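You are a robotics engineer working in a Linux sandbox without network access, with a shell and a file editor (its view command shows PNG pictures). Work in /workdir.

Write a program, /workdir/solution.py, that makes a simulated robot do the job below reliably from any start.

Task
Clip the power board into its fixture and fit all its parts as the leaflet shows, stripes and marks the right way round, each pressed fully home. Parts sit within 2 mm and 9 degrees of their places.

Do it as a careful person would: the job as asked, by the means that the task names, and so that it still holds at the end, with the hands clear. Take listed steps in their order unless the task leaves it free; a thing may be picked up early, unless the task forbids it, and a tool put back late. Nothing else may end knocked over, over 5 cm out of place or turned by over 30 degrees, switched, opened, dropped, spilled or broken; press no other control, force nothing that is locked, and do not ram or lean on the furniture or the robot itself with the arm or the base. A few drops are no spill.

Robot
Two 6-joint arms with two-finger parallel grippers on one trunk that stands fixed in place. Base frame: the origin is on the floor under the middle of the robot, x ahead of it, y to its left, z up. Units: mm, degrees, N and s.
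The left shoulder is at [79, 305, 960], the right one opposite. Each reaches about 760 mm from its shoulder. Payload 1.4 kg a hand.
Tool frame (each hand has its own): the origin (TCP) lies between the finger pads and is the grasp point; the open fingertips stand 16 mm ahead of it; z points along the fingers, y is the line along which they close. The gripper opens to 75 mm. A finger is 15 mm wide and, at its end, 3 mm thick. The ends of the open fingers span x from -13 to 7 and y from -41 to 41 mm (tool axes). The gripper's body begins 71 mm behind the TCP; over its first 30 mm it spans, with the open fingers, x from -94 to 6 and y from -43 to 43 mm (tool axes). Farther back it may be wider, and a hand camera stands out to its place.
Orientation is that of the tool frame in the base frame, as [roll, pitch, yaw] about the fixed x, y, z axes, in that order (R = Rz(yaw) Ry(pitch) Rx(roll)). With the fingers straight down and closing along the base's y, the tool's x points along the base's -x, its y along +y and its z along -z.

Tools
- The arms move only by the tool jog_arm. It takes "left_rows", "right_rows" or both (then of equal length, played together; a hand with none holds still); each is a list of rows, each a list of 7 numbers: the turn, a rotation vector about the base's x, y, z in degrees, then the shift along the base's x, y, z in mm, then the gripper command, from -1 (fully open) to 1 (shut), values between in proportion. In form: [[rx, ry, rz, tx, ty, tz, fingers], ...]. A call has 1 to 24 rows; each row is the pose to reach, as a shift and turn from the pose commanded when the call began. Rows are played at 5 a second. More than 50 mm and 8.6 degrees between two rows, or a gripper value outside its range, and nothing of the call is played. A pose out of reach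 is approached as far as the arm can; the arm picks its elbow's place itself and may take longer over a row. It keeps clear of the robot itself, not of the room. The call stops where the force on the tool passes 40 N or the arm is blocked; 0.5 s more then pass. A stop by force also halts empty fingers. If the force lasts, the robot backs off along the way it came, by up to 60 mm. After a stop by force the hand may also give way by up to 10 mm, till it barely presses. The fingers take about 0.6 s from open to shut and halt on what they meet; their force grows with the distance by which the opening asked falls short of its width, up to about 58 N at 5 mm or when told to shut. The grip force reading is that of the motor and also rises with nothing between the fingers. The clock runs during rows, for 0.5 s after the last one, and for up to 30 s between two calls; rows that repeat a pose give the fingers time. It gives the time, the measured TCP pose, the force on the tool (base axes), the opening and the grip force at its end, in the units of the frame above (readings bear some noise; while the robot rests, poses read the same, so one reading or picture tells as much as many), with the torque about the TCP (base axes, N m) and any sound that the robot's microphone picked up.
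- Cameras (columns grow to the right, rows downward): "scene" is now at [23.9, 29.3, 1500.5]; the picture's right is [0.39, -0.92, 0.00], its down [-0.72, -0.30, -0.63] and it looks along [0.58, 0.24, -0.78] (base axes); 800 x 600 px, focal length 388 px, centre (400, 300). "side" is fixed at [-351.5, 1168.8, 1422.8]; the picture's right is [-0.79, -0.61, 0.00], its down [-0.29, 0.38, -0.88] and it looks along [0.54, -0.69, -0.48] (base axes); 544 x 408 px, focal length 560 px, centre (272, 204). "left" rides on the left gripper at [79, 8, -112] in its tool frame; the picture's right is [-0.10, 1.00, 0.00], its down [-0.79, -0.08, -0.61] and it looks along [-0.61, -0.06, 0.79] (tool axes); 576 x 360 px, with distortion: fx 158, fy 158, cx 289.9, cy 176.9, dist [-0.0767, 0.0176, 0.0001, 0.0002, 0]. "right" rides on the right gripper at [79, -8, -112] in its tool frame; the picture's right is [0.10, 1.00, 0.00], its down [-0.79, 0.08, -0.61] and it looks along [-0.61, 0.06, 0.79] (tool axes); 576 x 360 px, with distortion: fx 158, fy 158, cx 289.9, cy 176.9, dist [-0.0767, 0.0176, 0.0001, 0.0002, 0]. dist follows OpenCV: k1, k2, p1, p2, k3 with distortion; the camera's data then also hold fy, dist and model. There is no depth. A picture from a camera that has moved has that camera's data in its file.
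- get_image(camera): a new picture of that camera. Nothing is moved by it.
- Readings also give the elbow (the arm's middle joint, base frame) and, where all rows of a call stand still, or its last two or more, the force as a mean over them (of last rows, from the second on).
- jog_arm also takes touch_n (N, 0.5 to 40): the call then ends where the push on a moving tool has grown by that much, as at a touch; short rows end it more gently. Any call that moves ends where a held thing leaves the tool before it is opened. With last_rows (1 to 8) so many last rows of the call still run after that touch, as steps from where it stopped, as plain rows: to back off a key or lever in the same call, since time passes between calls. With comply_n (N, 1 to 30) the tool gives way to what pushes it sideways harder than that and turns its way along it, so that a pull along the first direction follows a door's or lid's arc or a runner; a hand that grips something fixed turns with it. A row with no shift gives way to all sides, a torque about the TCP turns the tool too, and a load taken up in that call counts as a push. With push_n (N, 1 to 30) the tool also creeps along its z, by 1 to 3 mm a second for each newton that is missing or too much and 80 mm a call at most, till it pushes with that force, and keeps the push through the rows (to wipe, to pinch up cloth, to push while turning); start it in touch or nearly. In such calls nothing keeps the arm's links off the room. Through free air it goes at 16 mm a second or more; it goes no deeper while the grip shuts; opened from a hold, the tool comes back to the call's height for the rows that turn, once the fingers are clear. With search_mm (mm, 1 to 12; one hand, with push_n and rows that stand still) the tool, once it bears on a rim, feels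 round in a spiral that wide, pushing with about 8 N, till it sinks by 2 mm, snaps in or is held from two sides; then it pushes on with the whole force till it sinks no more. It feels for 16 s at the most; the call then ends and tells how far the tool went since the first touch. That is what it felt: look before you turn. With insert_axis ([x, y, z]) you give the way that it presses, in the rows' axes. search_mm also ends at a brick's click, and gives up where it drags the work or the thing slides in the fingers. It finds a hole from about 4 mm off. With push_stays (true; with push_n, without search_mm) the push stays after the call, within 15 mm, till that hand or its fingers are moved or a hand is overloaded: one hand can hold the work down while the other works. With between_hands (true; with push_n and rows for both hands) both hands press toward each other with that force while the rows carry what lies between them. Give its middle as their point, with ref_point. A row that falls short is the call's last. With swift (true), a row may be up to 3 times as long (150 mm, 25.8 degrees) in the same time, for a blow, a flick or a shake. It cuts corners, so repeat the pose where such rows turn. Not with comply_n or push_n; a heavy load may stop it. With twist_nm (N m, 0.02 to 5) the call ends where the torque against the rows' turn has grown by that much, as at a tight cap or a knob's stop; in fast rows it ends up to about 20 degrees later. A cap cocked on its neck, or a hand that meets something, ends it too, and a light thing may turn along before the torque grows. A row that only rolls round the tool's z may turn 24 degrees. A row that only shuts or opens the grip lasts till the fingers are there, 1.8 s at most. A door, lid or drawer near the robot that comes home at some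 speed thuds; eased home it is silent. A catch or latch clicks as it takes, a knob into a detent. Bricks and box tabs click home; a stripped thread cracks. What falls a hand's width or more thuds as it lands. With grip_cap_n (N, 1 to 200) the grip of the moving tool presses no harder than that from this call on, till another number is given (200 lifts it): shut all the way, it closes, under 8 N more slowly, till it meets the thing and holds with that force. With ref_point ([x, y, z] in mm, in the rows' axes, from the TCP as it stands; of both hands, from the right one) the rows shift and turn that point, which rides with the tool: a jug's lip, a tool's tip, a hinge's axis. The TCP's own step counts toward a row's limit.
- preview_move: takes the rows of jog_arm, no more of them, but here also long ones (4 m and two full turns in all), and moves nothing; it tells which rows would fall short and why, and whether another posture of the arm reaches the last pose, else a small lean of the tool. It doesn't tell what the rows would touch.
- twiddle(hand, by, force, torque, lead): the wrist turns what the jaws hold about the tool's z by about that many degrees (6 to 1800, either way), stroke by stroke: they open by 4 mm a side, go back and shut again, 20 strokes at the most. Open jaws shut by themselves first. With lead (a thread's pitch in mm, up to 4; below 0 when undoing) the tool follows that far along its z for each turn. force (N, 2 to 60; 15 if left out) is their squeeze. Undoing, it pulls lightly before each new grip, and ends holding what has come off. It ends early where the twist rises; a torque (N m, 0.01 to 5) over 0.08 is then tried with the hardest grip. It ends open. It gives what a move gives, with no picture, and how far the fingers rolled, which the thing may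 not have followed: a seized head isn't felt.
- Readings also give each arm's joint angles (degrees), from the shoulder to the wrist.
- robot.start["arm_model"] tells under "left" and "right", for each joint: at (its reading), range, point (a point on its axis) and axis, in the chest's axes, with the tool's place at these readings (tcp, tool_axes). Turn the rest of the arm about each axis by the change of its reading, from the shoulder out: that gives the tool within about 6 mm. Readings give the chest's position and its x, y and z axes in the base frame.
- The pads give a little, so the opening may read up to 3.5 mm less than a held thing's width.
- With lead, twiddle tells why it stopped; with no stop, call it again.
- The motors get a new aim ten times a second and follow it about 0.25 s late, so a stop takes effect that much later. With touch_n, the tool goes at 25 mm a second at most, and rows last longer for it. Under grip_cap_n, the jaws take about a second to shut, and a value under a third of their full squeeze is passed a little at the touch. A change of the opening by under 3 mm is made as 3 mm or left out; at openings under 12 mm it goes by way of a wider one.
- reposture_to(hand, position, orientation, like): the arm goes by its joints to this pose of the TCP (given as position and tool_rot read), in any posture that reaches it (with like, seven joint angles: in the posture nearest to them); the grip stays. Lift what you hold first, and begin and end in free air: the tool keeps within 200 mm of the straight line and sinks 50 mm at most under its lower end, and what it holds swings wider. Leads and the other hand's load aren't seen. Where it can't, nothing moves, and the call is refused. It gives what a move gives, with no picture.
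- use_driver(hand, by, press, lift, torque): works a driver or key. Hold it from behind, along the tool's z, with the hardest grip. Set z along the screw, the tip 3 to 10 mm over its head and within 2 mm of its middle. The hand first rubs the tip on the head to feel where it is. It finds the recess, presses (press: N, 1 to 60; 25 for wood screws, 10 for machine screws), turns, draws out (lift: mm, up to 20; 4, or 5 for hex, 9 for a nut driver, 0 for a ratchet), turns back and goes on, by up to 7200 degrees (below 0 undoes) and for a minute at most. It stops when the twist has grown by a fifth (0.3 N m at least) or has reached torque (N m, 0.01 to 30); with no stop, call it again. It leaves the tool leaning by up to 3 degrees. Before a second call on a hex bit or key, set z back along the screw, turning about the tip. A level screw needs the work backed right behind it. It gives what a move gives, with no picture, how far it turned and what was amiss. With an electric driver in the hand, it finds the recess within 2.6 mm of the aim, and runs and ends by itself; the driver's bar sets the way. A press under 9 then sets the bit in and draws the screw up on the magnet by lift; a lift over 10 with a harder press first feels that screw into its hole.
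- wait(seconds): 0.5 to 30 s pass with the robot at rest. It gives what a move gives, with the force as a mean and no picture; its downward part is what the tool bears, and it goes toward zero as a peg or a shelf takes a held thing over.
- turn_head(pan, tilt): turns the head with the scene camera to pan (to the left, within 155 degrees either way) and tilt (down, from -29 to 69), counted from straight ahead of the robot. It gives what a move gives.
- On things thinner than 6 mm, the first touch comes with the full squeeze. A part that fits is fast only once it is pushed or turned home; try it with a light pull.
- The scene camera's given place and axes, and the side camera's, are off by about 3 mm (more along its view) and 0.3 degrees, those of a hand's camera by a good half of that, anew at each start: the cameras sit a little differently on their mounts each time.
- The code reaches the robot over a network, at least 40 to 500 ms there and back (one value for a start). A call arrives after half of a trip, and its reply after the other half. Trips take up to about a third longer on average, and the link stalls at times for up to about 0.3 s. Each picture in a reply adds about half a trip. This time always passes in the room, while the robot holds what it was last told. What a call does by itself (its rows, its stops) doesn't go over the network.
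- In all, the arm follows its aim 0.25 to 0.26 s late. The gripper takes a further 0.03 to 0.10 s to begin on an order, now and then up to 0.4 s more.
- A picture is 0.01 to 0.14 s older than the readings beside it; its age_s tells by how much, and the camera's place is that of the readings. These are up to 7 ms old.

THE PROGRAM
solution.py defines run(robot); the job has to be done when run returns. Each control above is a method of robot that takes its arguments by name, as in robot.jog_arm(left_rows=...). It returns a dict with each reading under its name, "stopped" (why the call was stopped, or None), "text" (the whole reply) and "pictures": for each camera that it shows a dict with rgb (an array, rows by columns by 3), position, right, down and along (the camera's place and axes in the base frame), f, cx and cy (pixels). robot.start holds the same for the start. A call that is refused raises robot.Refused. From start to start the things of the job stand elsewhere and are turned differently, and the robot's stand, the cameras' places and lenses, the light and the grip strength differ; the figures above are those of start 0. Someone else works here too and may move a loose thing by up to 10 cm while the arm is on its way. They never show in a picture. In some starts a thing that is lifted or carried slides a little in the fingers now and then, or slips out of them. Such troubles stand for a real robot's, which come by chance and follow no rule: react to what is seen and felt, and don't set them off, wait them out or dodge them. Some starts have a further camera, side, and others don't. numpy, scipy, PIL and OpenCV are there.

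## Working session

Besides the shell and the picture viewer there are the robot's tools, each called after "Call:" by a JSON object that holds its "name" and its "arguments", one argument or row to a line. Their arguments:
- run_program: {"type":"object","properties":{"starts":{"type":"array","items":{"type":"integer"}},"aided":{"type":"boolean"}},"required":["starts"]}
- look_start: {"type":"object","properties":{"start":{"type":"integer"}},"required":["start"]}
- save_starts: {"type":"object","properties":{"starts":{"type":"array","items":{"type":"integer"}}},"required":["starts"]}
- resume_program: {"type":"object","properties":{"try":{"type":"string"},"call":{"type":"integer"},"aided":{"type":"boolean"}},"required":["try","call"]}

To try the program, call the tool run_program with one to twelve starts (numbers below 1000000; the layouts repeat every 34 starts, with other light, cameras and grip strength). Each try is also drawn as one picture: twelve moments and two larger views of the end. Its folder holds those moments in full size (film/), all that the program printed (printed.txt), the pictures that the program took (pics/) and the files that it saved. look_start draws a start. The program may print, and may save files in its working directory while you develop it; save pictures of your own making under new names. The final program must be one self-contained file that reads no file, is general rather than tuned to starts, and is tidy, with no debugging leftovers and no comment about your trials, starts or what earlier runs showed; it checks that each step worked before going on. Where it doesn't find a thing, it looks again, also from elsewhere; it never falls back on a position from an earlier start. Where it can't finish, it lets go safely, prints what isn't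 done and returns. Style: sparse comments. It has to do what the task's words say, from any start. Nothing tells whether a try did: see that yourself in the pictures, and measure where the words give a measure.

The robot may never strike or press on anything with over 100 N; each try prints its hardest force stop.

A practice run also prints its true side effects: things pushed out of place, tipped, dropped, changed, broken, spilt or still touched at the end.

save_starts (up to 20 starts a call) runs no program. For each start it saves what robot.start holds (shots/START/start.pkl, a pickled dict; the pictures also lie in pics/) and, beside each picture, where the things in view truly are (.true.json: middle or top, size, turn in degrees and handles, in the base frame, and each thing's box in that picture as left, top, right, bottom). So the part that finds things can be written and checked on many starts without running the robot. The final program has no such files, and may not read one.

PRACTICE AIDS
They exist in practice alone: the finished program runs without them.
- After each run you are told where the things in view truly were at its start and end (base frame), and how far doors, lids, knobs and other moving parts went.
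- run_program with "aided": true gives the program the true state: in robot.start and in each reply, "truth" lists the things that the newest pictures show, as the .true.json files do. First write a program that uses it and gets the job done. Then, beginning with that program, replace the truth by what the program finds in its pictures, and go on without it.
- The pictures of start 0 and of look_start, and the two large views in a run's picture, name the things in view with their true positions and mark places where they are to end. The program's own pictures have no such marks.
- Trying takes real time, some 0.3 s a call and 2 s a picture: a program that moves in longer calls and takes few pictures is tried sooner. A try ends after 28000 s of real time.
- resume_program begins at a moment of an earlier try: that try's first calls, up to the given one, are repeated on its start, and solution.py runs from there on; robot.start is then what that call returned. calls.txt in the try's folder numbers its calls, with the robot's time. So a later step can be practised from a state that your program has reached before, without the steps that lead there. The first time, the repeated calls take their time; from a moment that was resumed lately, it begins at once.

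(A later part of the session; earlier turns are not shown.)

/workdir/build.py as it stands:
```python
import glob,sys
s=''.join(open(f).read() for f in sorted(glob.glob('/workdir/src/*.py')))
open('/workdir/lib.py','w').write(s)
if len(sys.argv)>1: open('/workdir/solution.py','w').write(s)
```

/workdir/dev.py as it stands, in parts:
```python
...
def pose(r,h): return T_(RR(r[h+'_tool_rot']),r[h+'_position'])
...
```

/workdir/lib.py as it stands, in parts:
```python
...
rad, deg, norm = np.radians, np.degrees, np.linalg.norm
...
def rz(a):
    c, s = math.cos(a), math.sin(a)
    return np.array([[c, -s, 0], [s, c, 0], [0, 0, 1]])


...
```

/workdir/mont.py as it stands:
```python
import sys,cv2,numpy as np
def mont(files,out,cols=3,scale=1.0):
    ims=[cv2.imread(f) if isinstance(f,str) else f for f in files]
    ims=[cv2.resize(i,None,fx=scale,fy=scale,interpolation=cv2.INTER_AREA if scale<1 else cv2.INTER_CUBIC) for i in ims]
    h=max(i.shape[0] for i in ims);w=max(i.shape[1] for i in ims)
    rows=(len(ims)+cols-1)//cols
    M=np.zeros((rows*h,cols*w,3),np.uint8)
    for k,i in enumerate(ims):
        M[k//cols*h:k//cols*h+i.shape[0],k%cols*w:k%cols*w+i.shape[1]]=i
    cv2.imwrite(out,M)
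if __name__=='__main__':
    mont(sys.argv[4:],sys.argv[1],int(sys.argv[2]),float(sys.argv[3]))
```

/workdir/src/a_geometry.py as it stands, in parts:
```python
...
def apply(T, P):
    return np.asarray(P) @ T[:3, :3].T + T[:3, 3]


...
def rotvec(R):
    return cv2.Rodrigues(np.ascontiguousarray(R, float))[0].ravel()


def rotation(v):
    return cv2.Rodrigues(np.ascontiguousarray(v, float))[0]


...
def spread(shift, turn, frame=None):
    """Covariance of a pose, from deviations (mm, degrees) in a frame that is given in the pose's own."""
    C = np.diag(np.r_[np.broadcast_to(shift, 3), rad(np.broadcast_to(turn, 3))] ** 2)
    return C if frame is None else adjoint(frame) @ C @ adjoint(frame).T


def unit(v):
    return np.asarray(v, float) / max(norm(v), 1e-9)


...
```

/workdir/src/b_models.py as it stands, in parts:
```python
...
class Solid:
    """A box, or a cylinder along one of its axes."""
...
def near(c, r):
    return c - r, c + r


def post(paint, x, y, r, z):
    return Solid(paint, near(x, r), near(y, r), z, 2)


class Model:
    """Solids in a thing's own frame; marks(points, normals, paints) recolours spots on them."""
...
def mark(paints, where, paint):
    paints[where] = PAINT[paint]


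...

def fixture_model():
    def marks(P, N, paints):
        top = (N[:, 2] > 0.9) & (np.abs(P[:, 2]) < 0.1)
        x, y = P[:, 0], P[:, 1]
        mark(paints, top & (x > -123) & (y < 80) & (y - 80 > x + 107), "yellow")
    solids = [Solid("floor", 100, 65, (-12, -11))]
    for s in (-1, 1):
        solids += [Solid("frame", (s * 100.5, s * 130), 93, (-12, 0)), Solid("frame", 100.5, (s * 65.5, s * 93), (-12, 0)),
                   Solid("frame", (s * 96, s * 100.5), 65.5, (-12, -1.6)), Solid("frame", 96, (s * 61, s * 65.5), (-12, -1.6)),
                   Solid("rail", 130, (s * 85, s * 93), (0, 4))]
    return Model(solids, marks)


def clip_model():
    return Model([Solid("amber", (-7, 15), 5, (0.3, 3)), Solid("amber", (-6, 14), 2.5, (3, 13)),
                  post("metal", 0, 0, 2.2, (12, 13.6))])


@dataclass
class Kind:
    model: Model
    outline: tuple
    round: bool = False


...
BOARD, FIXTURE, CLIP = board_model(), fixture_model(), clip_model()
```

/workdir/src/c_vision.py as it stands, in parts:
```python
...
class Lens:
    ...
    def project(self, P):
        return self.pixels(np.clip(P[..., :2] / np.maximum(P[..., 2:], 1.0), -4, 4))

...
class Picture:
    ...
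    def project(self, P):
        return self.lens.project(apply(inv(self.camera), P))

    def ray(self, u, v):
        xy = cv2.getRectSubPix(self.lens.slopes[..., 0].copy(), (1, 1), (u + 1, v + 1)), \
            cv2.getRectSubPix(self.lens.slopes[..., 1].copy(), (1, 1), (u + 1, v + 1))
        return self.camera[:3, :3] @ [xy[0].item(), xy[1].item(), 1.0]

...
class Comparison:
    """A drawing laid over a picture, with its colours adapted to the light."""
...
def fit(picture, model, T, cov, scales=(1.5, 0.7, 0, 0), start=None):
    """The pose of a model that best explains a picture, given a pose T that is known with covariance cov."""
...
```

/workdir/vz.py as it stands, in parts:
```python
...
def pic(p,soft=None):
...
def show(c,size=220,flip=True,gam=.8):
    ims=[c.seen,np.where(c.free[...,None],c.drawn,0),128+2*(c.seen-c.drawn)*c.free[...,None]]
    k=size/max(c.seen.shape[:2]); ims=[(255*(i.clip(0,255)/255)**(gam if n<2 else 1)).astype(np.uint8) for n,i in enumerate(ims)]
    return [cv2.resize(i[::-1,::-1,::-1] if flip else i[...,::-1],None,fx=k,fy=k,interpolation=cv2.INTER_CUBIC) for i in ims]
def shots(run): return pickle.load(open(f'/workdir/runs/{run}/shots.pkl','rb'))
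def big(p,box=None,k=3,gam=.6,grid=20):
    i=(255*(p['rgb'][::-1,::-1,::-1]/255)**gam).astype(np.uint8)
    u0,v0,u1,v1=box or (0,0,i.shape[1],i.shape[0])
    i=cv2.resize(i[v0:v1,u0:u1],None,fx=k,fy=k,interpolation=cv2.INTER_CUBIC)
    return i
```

View /workdir/v/a.png

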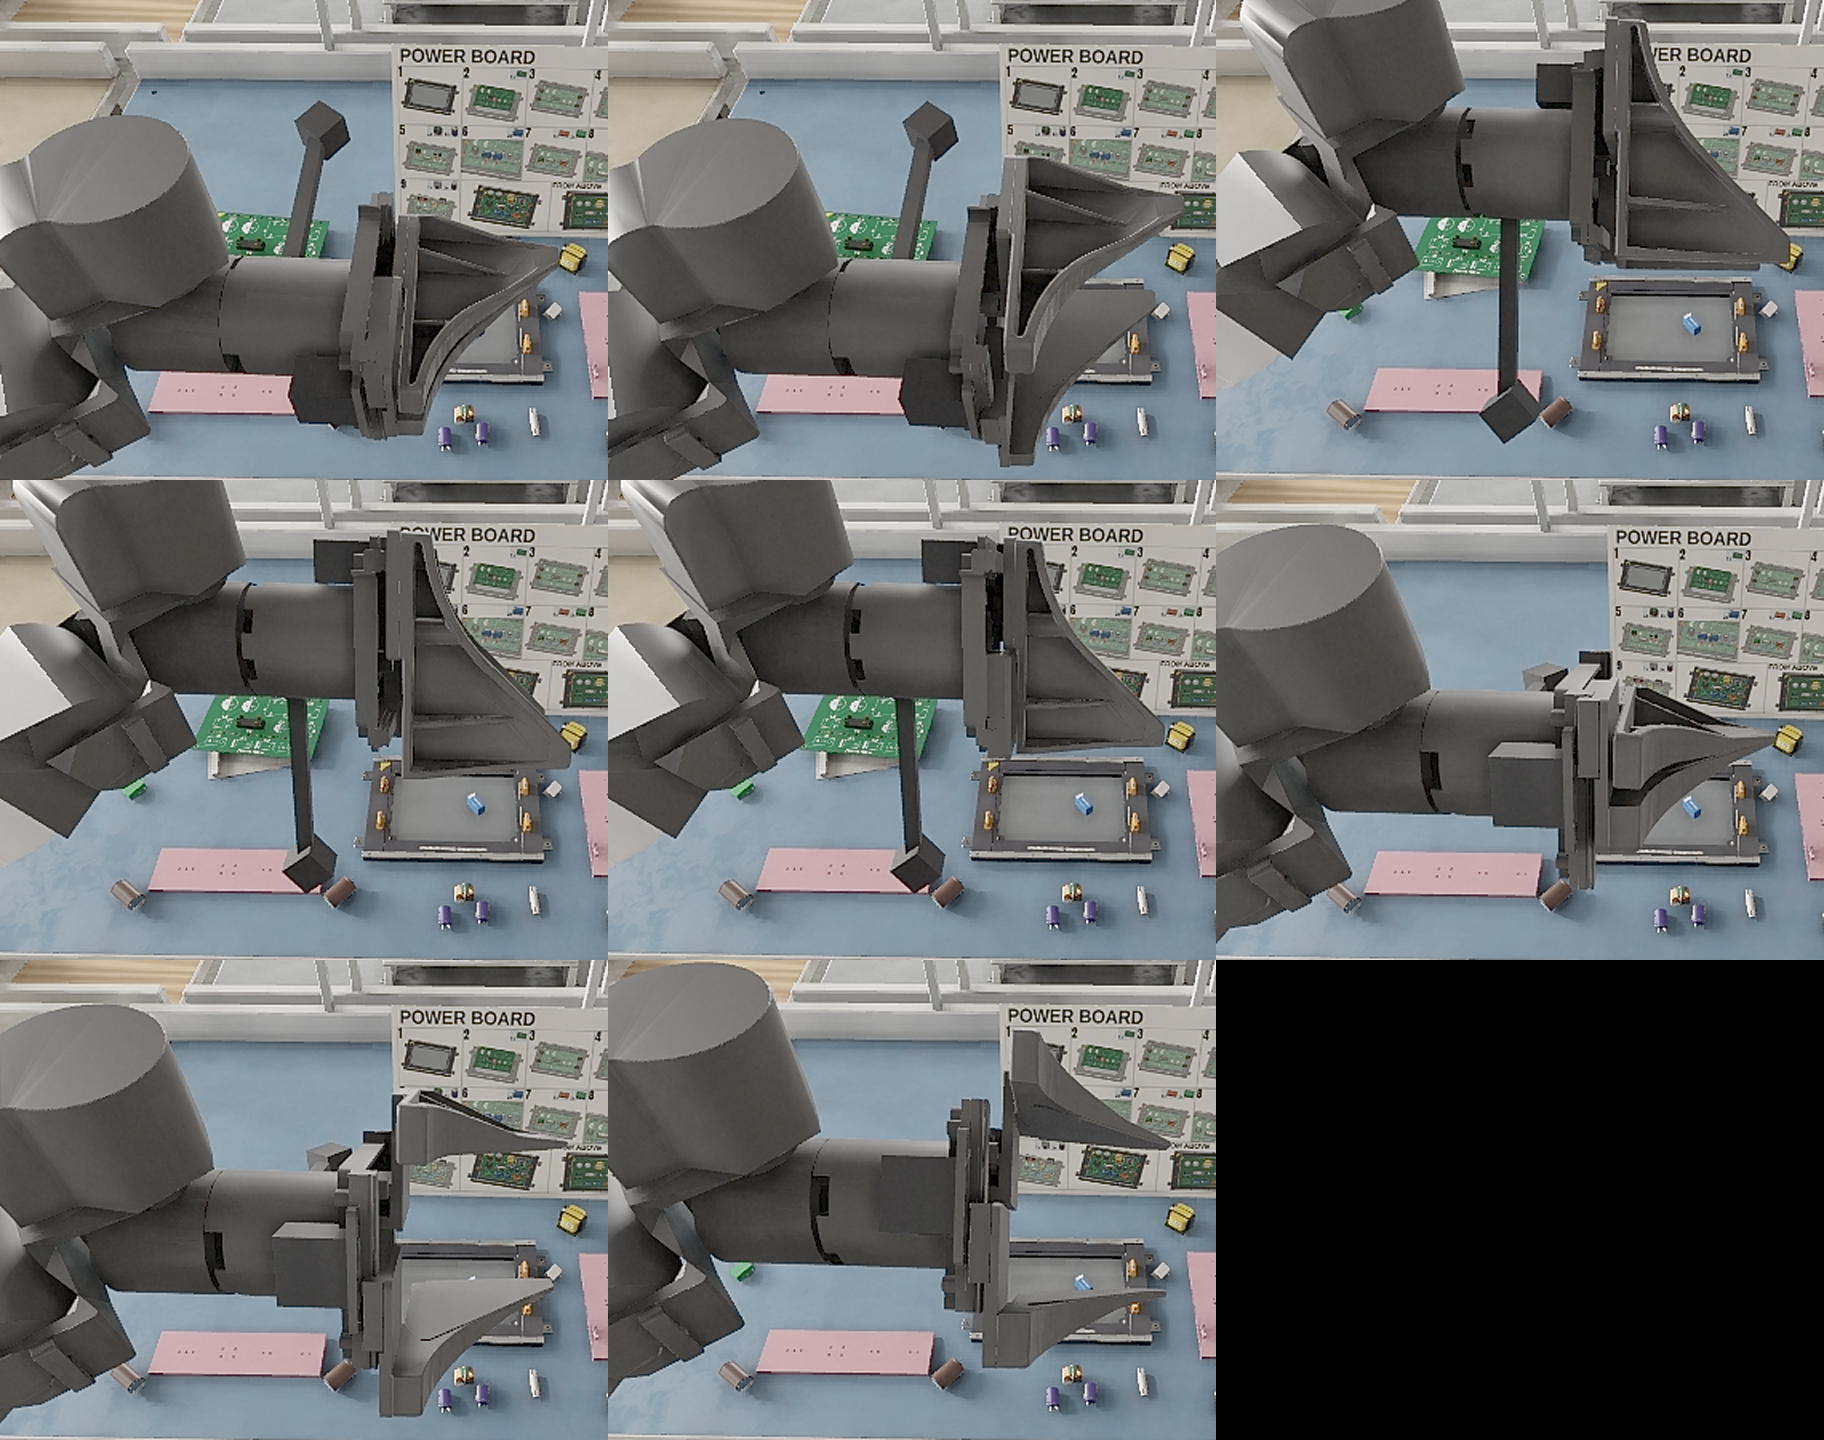

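```bash
cd /workdir && rm -f v/*.png; cat >> vz.py <<'E'
def rpose(r,h): return pose(Rotation.from_euler('xyz',r[h+'_tool_rot'],degrees=True).as_matrix(),r[h+'_position'])
def plane(P,T,ur,vr,k=5,gam=.55,grid=10):
    "picture P on the xy plane of frame T"
    u=np.arange(ur[0],ur[1],1/k);v=np.arange(vr[1],vr[0],-1/k);U,V=np.meshgrid(u,v)
    m=P.project(apply(T,np.stack([U,V,0*U],-1))).astype(np.float32)
    i=cv2.remap(P.rgb[...,::-1],m[...,0],m[...,1],cv2.INTER_CUBIC); i=(255*(i/255)**gam).astype(np.uint8)
    if grid:
        for a in range(-300,300,grid):
            for b in range(-300,300,grid):
                c=(int((a-ur[0])*k),int((vr[1]-b)*k)); cv2.circle(i,c,3 if a%50==0 and b%50==0 else 1,(0,0,255) if a and b else (0,255,255),-1)
    return i
E
cat > t5.py <<'E'
from vz import *
S=[p for p in shots('009_start7') if p['tag'][0]=='grip']
ims=[]
A=pose(np.array([[0,1,0],[0,0,1],[1,0,0.]]))
B=pose(np.array([[0,0,-1],[0,1,0],[1,0,0.]]),[-4,0,0])
for k,M in((4,A),(7,B)):
    p=S[k]; ims.append(plane(pic(p),rpose(p['read'],'left')@M,(-200,40),(-110,100) if k==4 else (-80,80),5))
mont(ims,'v/a.png',1)
S=[p for p in shots('009_start7') if p['tag'][0]=='own']
print([(p['tag'][1],p['read'][p['cam']+'_finger_gap'],p['read'][p['cam']+'_grasp_force']) for p in S])
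mont([big(S[k],(120,0,456,230),2) for k in(0,3,8,9,12,17)],'v/b.png',3)
E
OMP_NUM_THREADS=1 python t5.py
```

```text
[(1, 0.0, 44.4), (0.8, 8.0, 0.0), (0.6, 15.0, 0.0), (0.4, 23.0, 0.0), (0.2, 30.0, 0.0), (0, 37.0, 0.0), (-0.3, 49.0, 0.1), (-0.6, 60.0, 0.0), (-1, 75.0, 0.1), (1, 0.0, 40.6), (0.8, 8.0, 0.1), (0.6, 15.0, 0.0), (0.4, 22.0, 0.1), (0.2, 30.0, 0.1), (0, 38.0, 0.1), (-0.3, 49.0, 0.0), (-0.6, 60.0, 0.2), (-1, 75.0, 0.1)]
```

View /workdir/v/a.png

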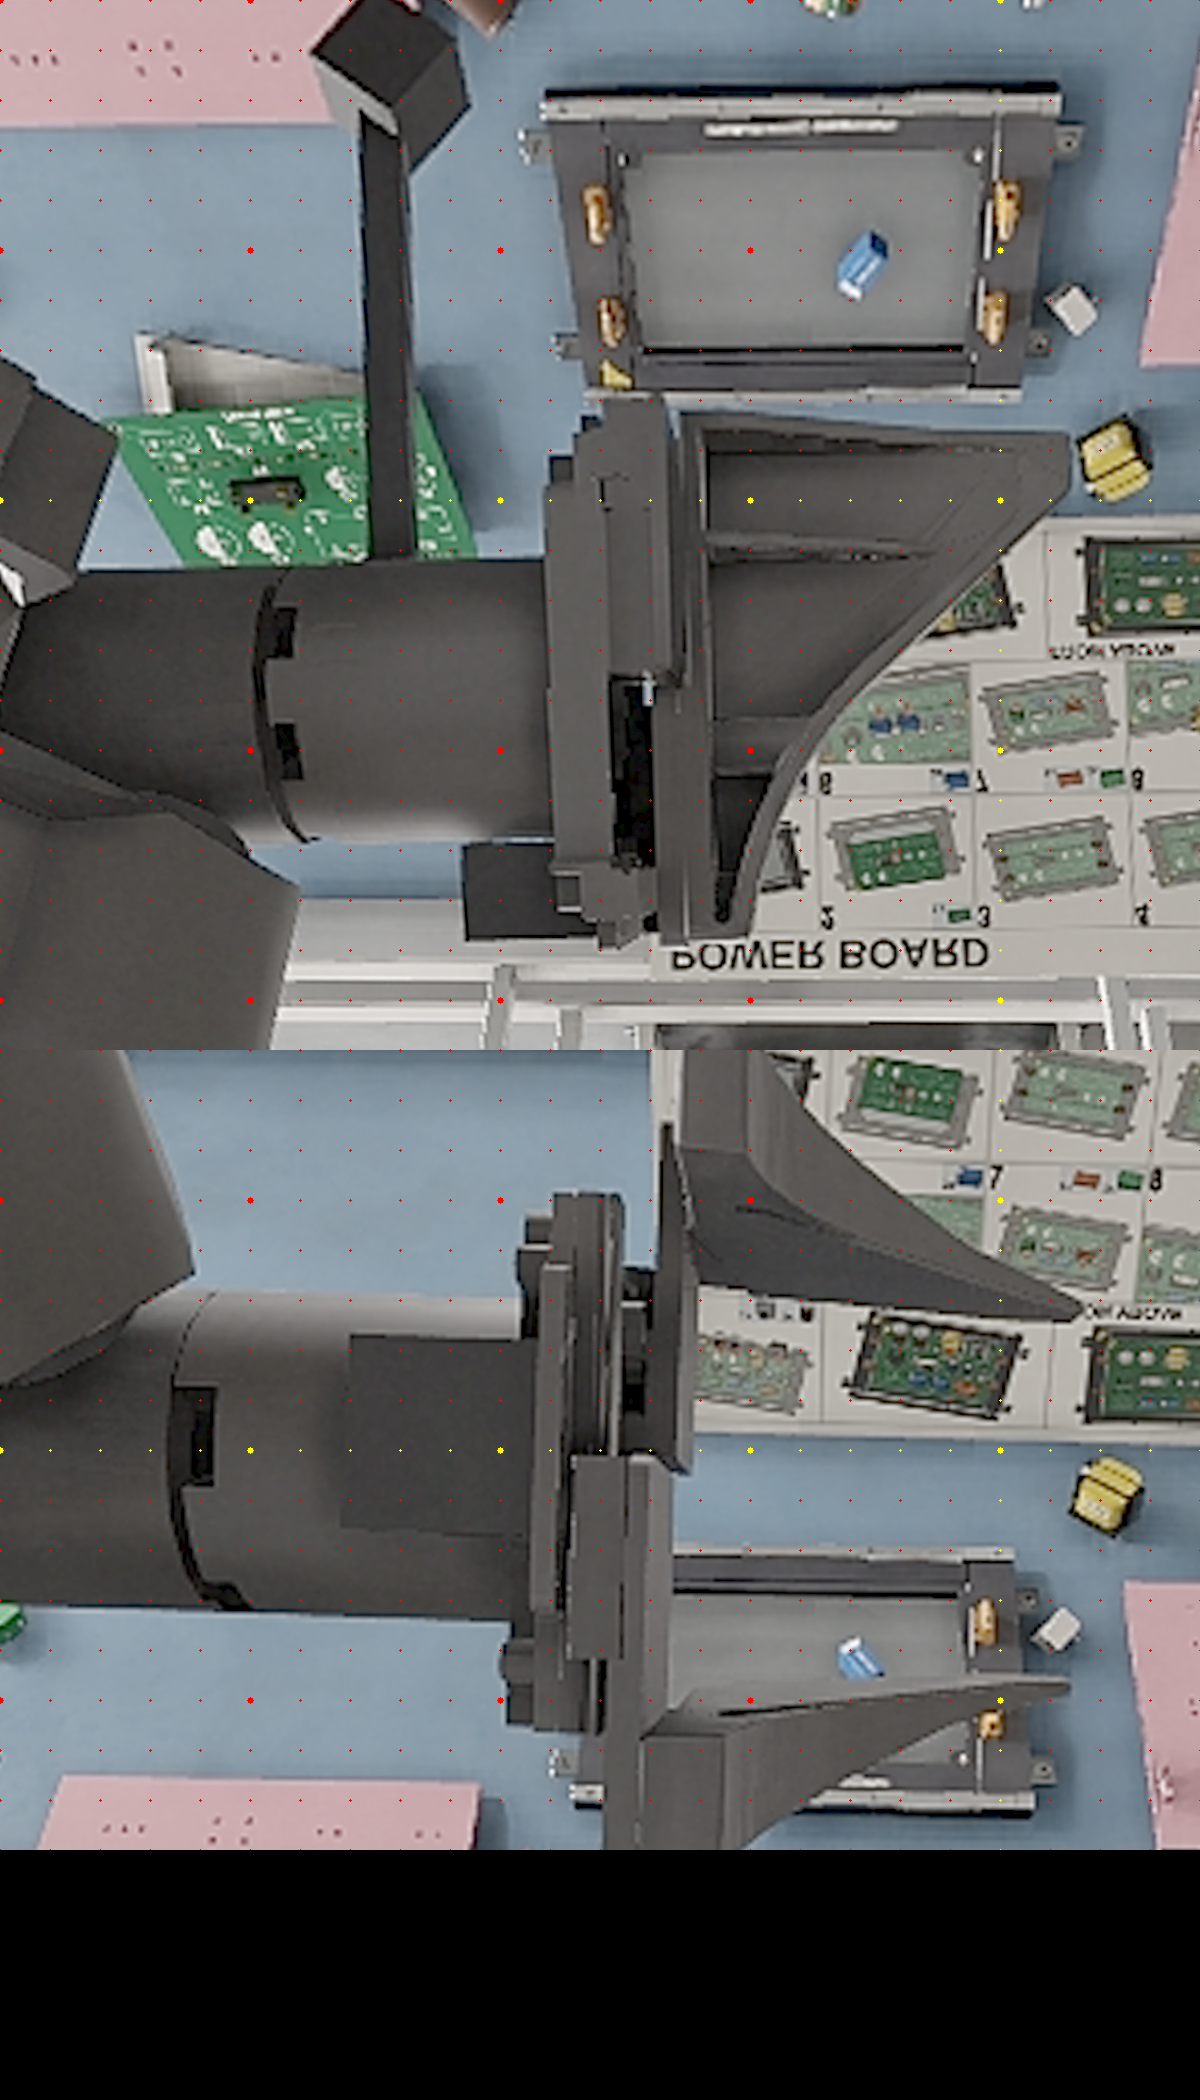

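View /workdir/v/b.png

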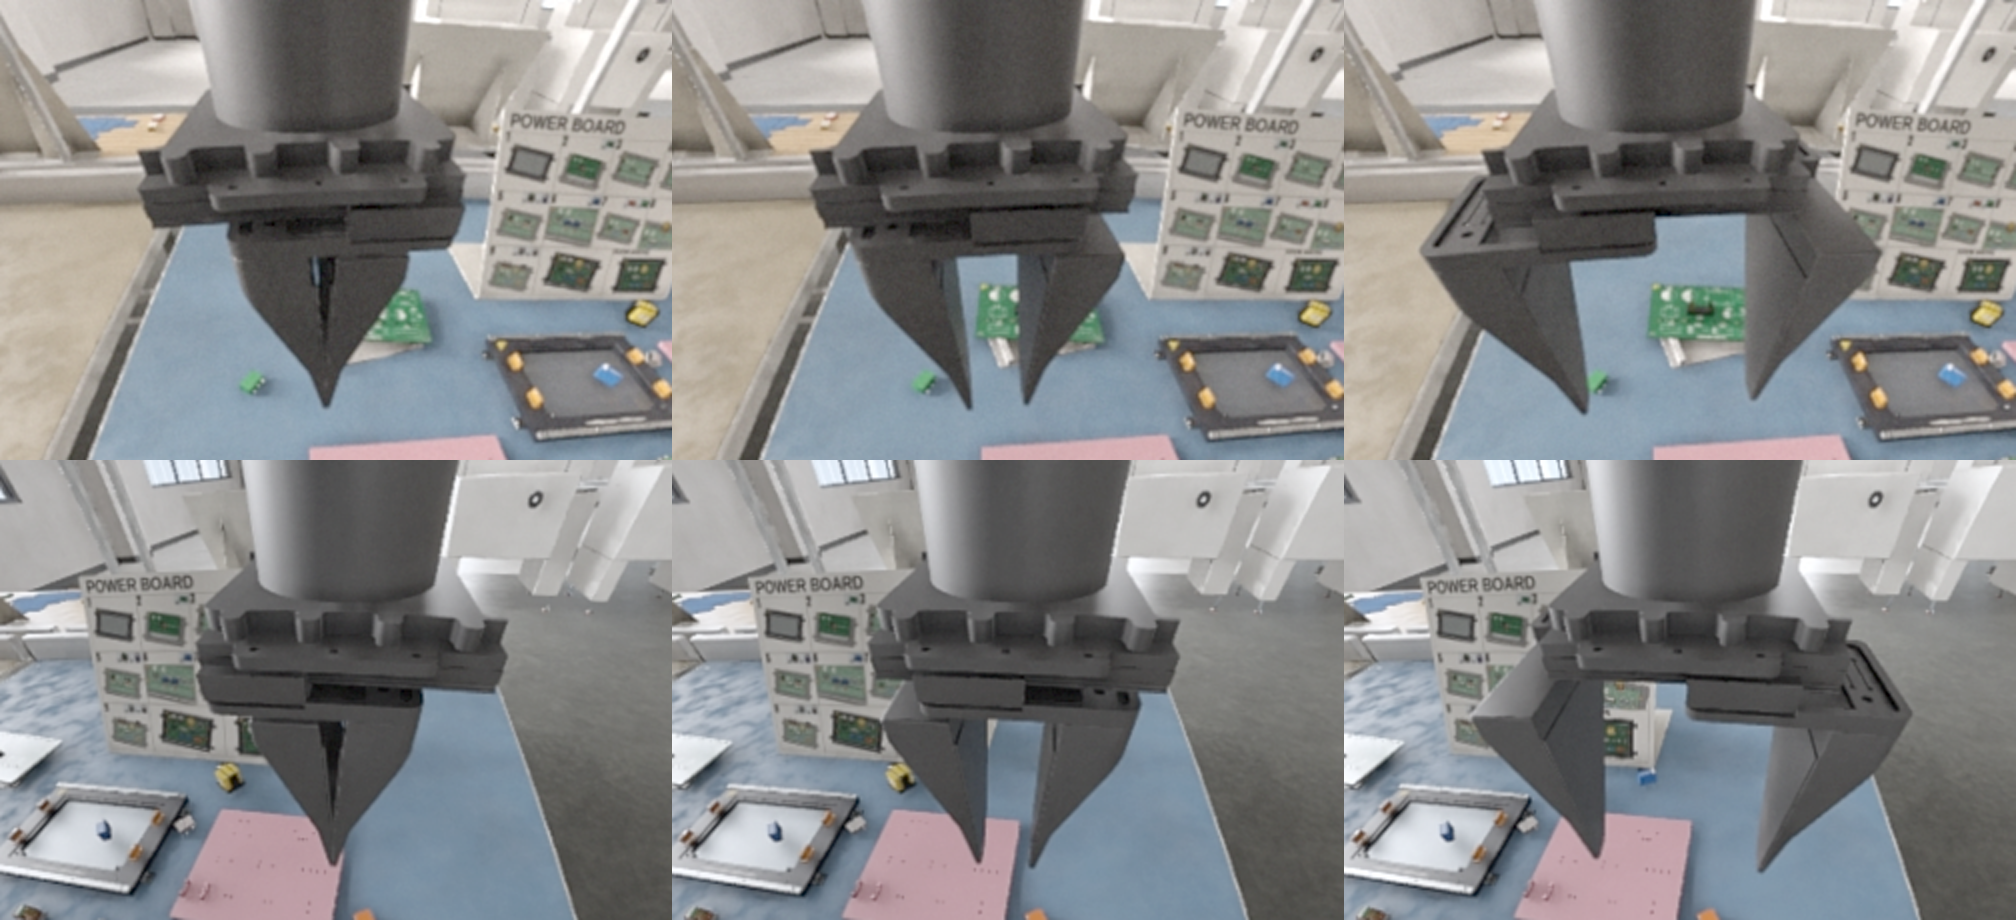

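```bash
cd /workdir
python - <<'E'
s=open('src/b_models.py').read()
a=s.index('def fixture_model');b=s.index('@dataclass\nclass Kind')
s=s[:a]+'''def fixture_model():
    def marks(P, N, paints):
        x, y = P[:, 0], P[:, 1]
        top = (N[:, 2] > 0.9) & (np.abs(P[:, 2]) < 0.1)
        mark(paints, top & (x > -118.5) & (y - 82 > 1.3 * (x + 104)), "yellow")
        mark(paints, top & (np.abs(x - 1.5) < 48) & (np.abs(y + 73.5) < 2.3), "lid")
        screw = np.hypot(np.abs(np.abs(x) - 80) - 40, np.abs(y) - 86) < 1.6
        mark(paints, screw & (N[:, 2] > 0.9), "black")
    solids = [Solid("floor", 100, 65, (-12, -11))]
    for s in (-1, 1):
        solids += [Solid("frame", (s * 100.5, s * 130), 90, (-12, 0)), Solid("frame", 100.5, (s * 65.5, s * 90), (-12, 0)),
                   Solid("frame", (s * 96, s * 100.5), 65.5, (-12, -1.6)), Solid("frame", 96, (s * 61, s * 65.5), (-12, -1.6)),
                   Solid("rail", 130, (s * 82, s * 90), (0, 4.5)), post("metal", s * 92, -58, 1.6, (-2, 1.5)),
                   Solid("frame", (s * 86, s * 96), (-61, -52), (-12, -1.6))]
        solids += [Solid("floor", (s * 130, s * 146), near(y, 10), (-12, -8.5)) for y in (-60, 60)]
    return Model(solids, marks)


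def clip_model():
    return Model([Solid("amber", (-7, 15), 5, (0.3, 3)), Solid("amber", (-6, 14), 2.5, (3, 14.5)),
                  post("metal", 0, 0, 2.2, (14, 15.5))])


'''+s[b:]
open('src/b_models.py','w').write(s)
s=open('src/c_vision.py').read()
s+='''

def best_shift(comparison, reach):
    """Where, within reach pixels, the drawing correlates best with the picture."""
    mask = comparison.use.astype(np.float32)
    template = comparison.whole * mask[..., None]
    target = np.pad(comparison.target * comparison.free[..., None], ((reach, reach), (reach, reach), (0, 0)))
    energy = cv2.matchTemplate((target * target).sum(2), mask, cv2.TM_CCORR)
    score = cv2.matchTemplate(target, template, cv2.TM_CCORR) / np.sqrt((np.abs(energy) + 1) * (template * template).sum() + 1)
    _, best, _, (u, v) = cv2.minMaxLoc(score)
    return best, u - reach, v - reach
'''
open('src/c_vision.py','w').write(s)
E
python build.py; cat > t4.py <<'E'
from vz import *
sol=list(FIXTURE.solids)
for sx in (-1,1):
  for sy in (-1,1):
    sol+=[Solid('amber',near(sx*109,5),(sy*21,sy*43),(.3,3)),Solid('amber',near(sx*109,2.5),(sy*22,sy*42),(3,14.5))]
M=Model(sol,FIXTURE.marks)
FX={22:(440,106,11.3),7:(480,-3,-1),12:(486,49,11)}
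def coarse(P,T):
    c=Comparison(P,M,T,3,1)
    b,du,dv=best_shift(c,18)
    uv=P.project(T[:3,3]); a,d=unit(P.ray(*uv)),unit(P.ray(*(uv+[du,dv])))
    R=rotation(np.cross(a,d)); return pose(None,P.camera[:3,3])@pose(R)@pose(None,-P.camera[:3,3])@T
if __name__=='__main__':
  out=[];ims=[]
  for r,(x,y,yaw) in FX.items():
    F=pose(rz(rad(yaw-90)),[x,y,752])
    for k,p in enumerate(shots(f'009_start{r}')):
        if p['tag'][0] not in('cal','fine'): continue
        P=pic(p,.8); t=time.time()
        e=fit(P,M,F,spread(15,5),(3,3,2,1,0,0),start=coarse(P,F))
        out.append(dict(r=r,k=k,h=p['cam'],tag=p['tag'],tool=rpose(p['read'],p['cam']),cam=P.camera,F=F,T=e.T,cov=e.cov,match=e.match))
        if k%9==0: print(r,k,p['cam'],round(e.match,2),e.T[:3,3]-F[:3,3],deg(rotvec(e.T[:3,:3]@F[:3,:3].T)),round(time.time()-t,2))
        if r==7 and k in (9,18,63): ims+=show(e.last,600)
  pickle.dump(out,open('cal.pkl','wb')); mont(ims,'v/a.png',3)
E
rm -f v/*.png; OMP_NUM_THREADS=1 python t4.py
```

```text
22 9 left 0.46 [ 6.37 -1.18 -3.27] [-1.36  1.54  2.69] 0.23
22 18 left 0.57 [-4.54  5.21 -0.11] [ 2.09 -6.32 -0.23] 0.27
22 27 left 0.76 [ 2.8  -4.83  9.33] [-2.82 -6.54  0.19] 0.28
22 36 left 0.61 [ 3.75 -2.99 -0.33] [-3.5  -2.02  0.19] 0.27
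22 45 left 0.7 [0.09 5.53 0.76] [-1.63 -8.09  0.29] 0.28
22 54 left 0.69 [ 0.05  3.31 -1.66] [-1.75 -8.26  0.24] 0.26
22 63 right 0.58 [0.11 0.53 2.06] [ 0.93 -0.85  1.49] 0.28
22 72 right 0.61 [ 2.1  -0.79  5.78] [0.88 0.03 1.56] 0.27
22 81 right 0.68 [ 0.84  1.87 -2.25] [ 0.85 -3.43  1.68] 0.23
22 90 right 0.79 [-0.77  8.08  3.58] [0.55 0.56 1.71] 0.28
22 99 right 0.78 [-2.03  2.96 -1.24] [ 0.52 -0.28  1.6 ] 0.2
22 108 right 0.78 [-1.38  1.82 -1.04] [ 0.4  -0.23  1.56] 0.2
7 9 left 0.58 [ 3.02 -0.18  5.17] [-0.07 -1.32  0.07] 0.38
7 18 left 0.77 [  1.5  -10.36  13.02] [-1.02  0.34 -0.97] 0.2
7 27 left 0.55 [  7.8  -10.2    8.99] [-0.68 10.62 -0.53] 0.14
7 36 left 0.72 [-1.49 -5.11  0.26] [ 0.82 -1.03 -0.65] 0.29
7 45 left 0.81 [ 4.88 -1.49  3.84] [ 0.21 -1.26 -0.26] 0.22
7 54 left 0.29 [-1.1   0.5   1.15] [-0.37 -2.87 -0.45] 0.21
7 63 right 0.48 [ 3.23 -9.31  0.6 ] [ 0.55 -0.77 -2.4 ] 0.28
7 72 right 0.37 [-2.08 -9.63  3.93] [ 0.17  0.77 -1.55] 0.37
7 81 right 0.68 [ 7.24  3.78 -1.63] [ 0.87  0.03 -3.18] 0.21
7 90 right 0.41 [ 1.49 -3.74  5.25] [ 0.22 -1.89 -3.17] 0.22
7 99 right 0.48 [  3.     3.91 -17.6 ] [ -0.42 -12.09  -2.51] 0.23
7 108 right 0.74 [ 6.4  -4.17 -7.62] [-0.62 -4.28 -2.91] 0.21
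12 9 left 0.77 [ 4.7   3.21 -3.53] [-1.65 -4.99 -0.52] 0.23
12 18 left 0.68 [-5.3 -6.8  4.2] [-2.54 -5.7  -0.83] 0.32
12 27 left 0.58 [ 6.03 -2.11  3.21] [-2.41 -0.14 -0.51] 0.21
12 36 left 0.72 [-5.92 -5.5   6.43] [-1.89 -6.46 -0.53] 0.29
12 45 left 0.47 [ -0.74 -21.38  -6.87] [  0.58 -19.15  -0.66] 0.22
12 54 left 0.76 [  7.97 -17.29   6.73] [-2.09 -3.64 -0.76] 0.24
12 63 right 0.73 [-4.27  8.98  8.09] [ 1.7  -0.11 -0.73] 0.25
12 72 right 0.66 [ 4.2  -7.87  4.87] [ 1.25 -1.34 -0.91] 0.31
12 81 right 0.55 [2.56 5.46 7.21] [ 0.82  0.8  -0.5 ] 0.25
12 90 right 0.77 [1.4  3.7  7.23] [ 1.29 -0.81 -0.92] 0.22
12 99 right 0.3 [ 0.6  -0.38 -1.17] [-1.06 -4.41 -1.69] 0.2
12 108 right 0.44 [ 0.06 -7.32  3.97] [-2.27 -3.92 -2.96] 0.17
```

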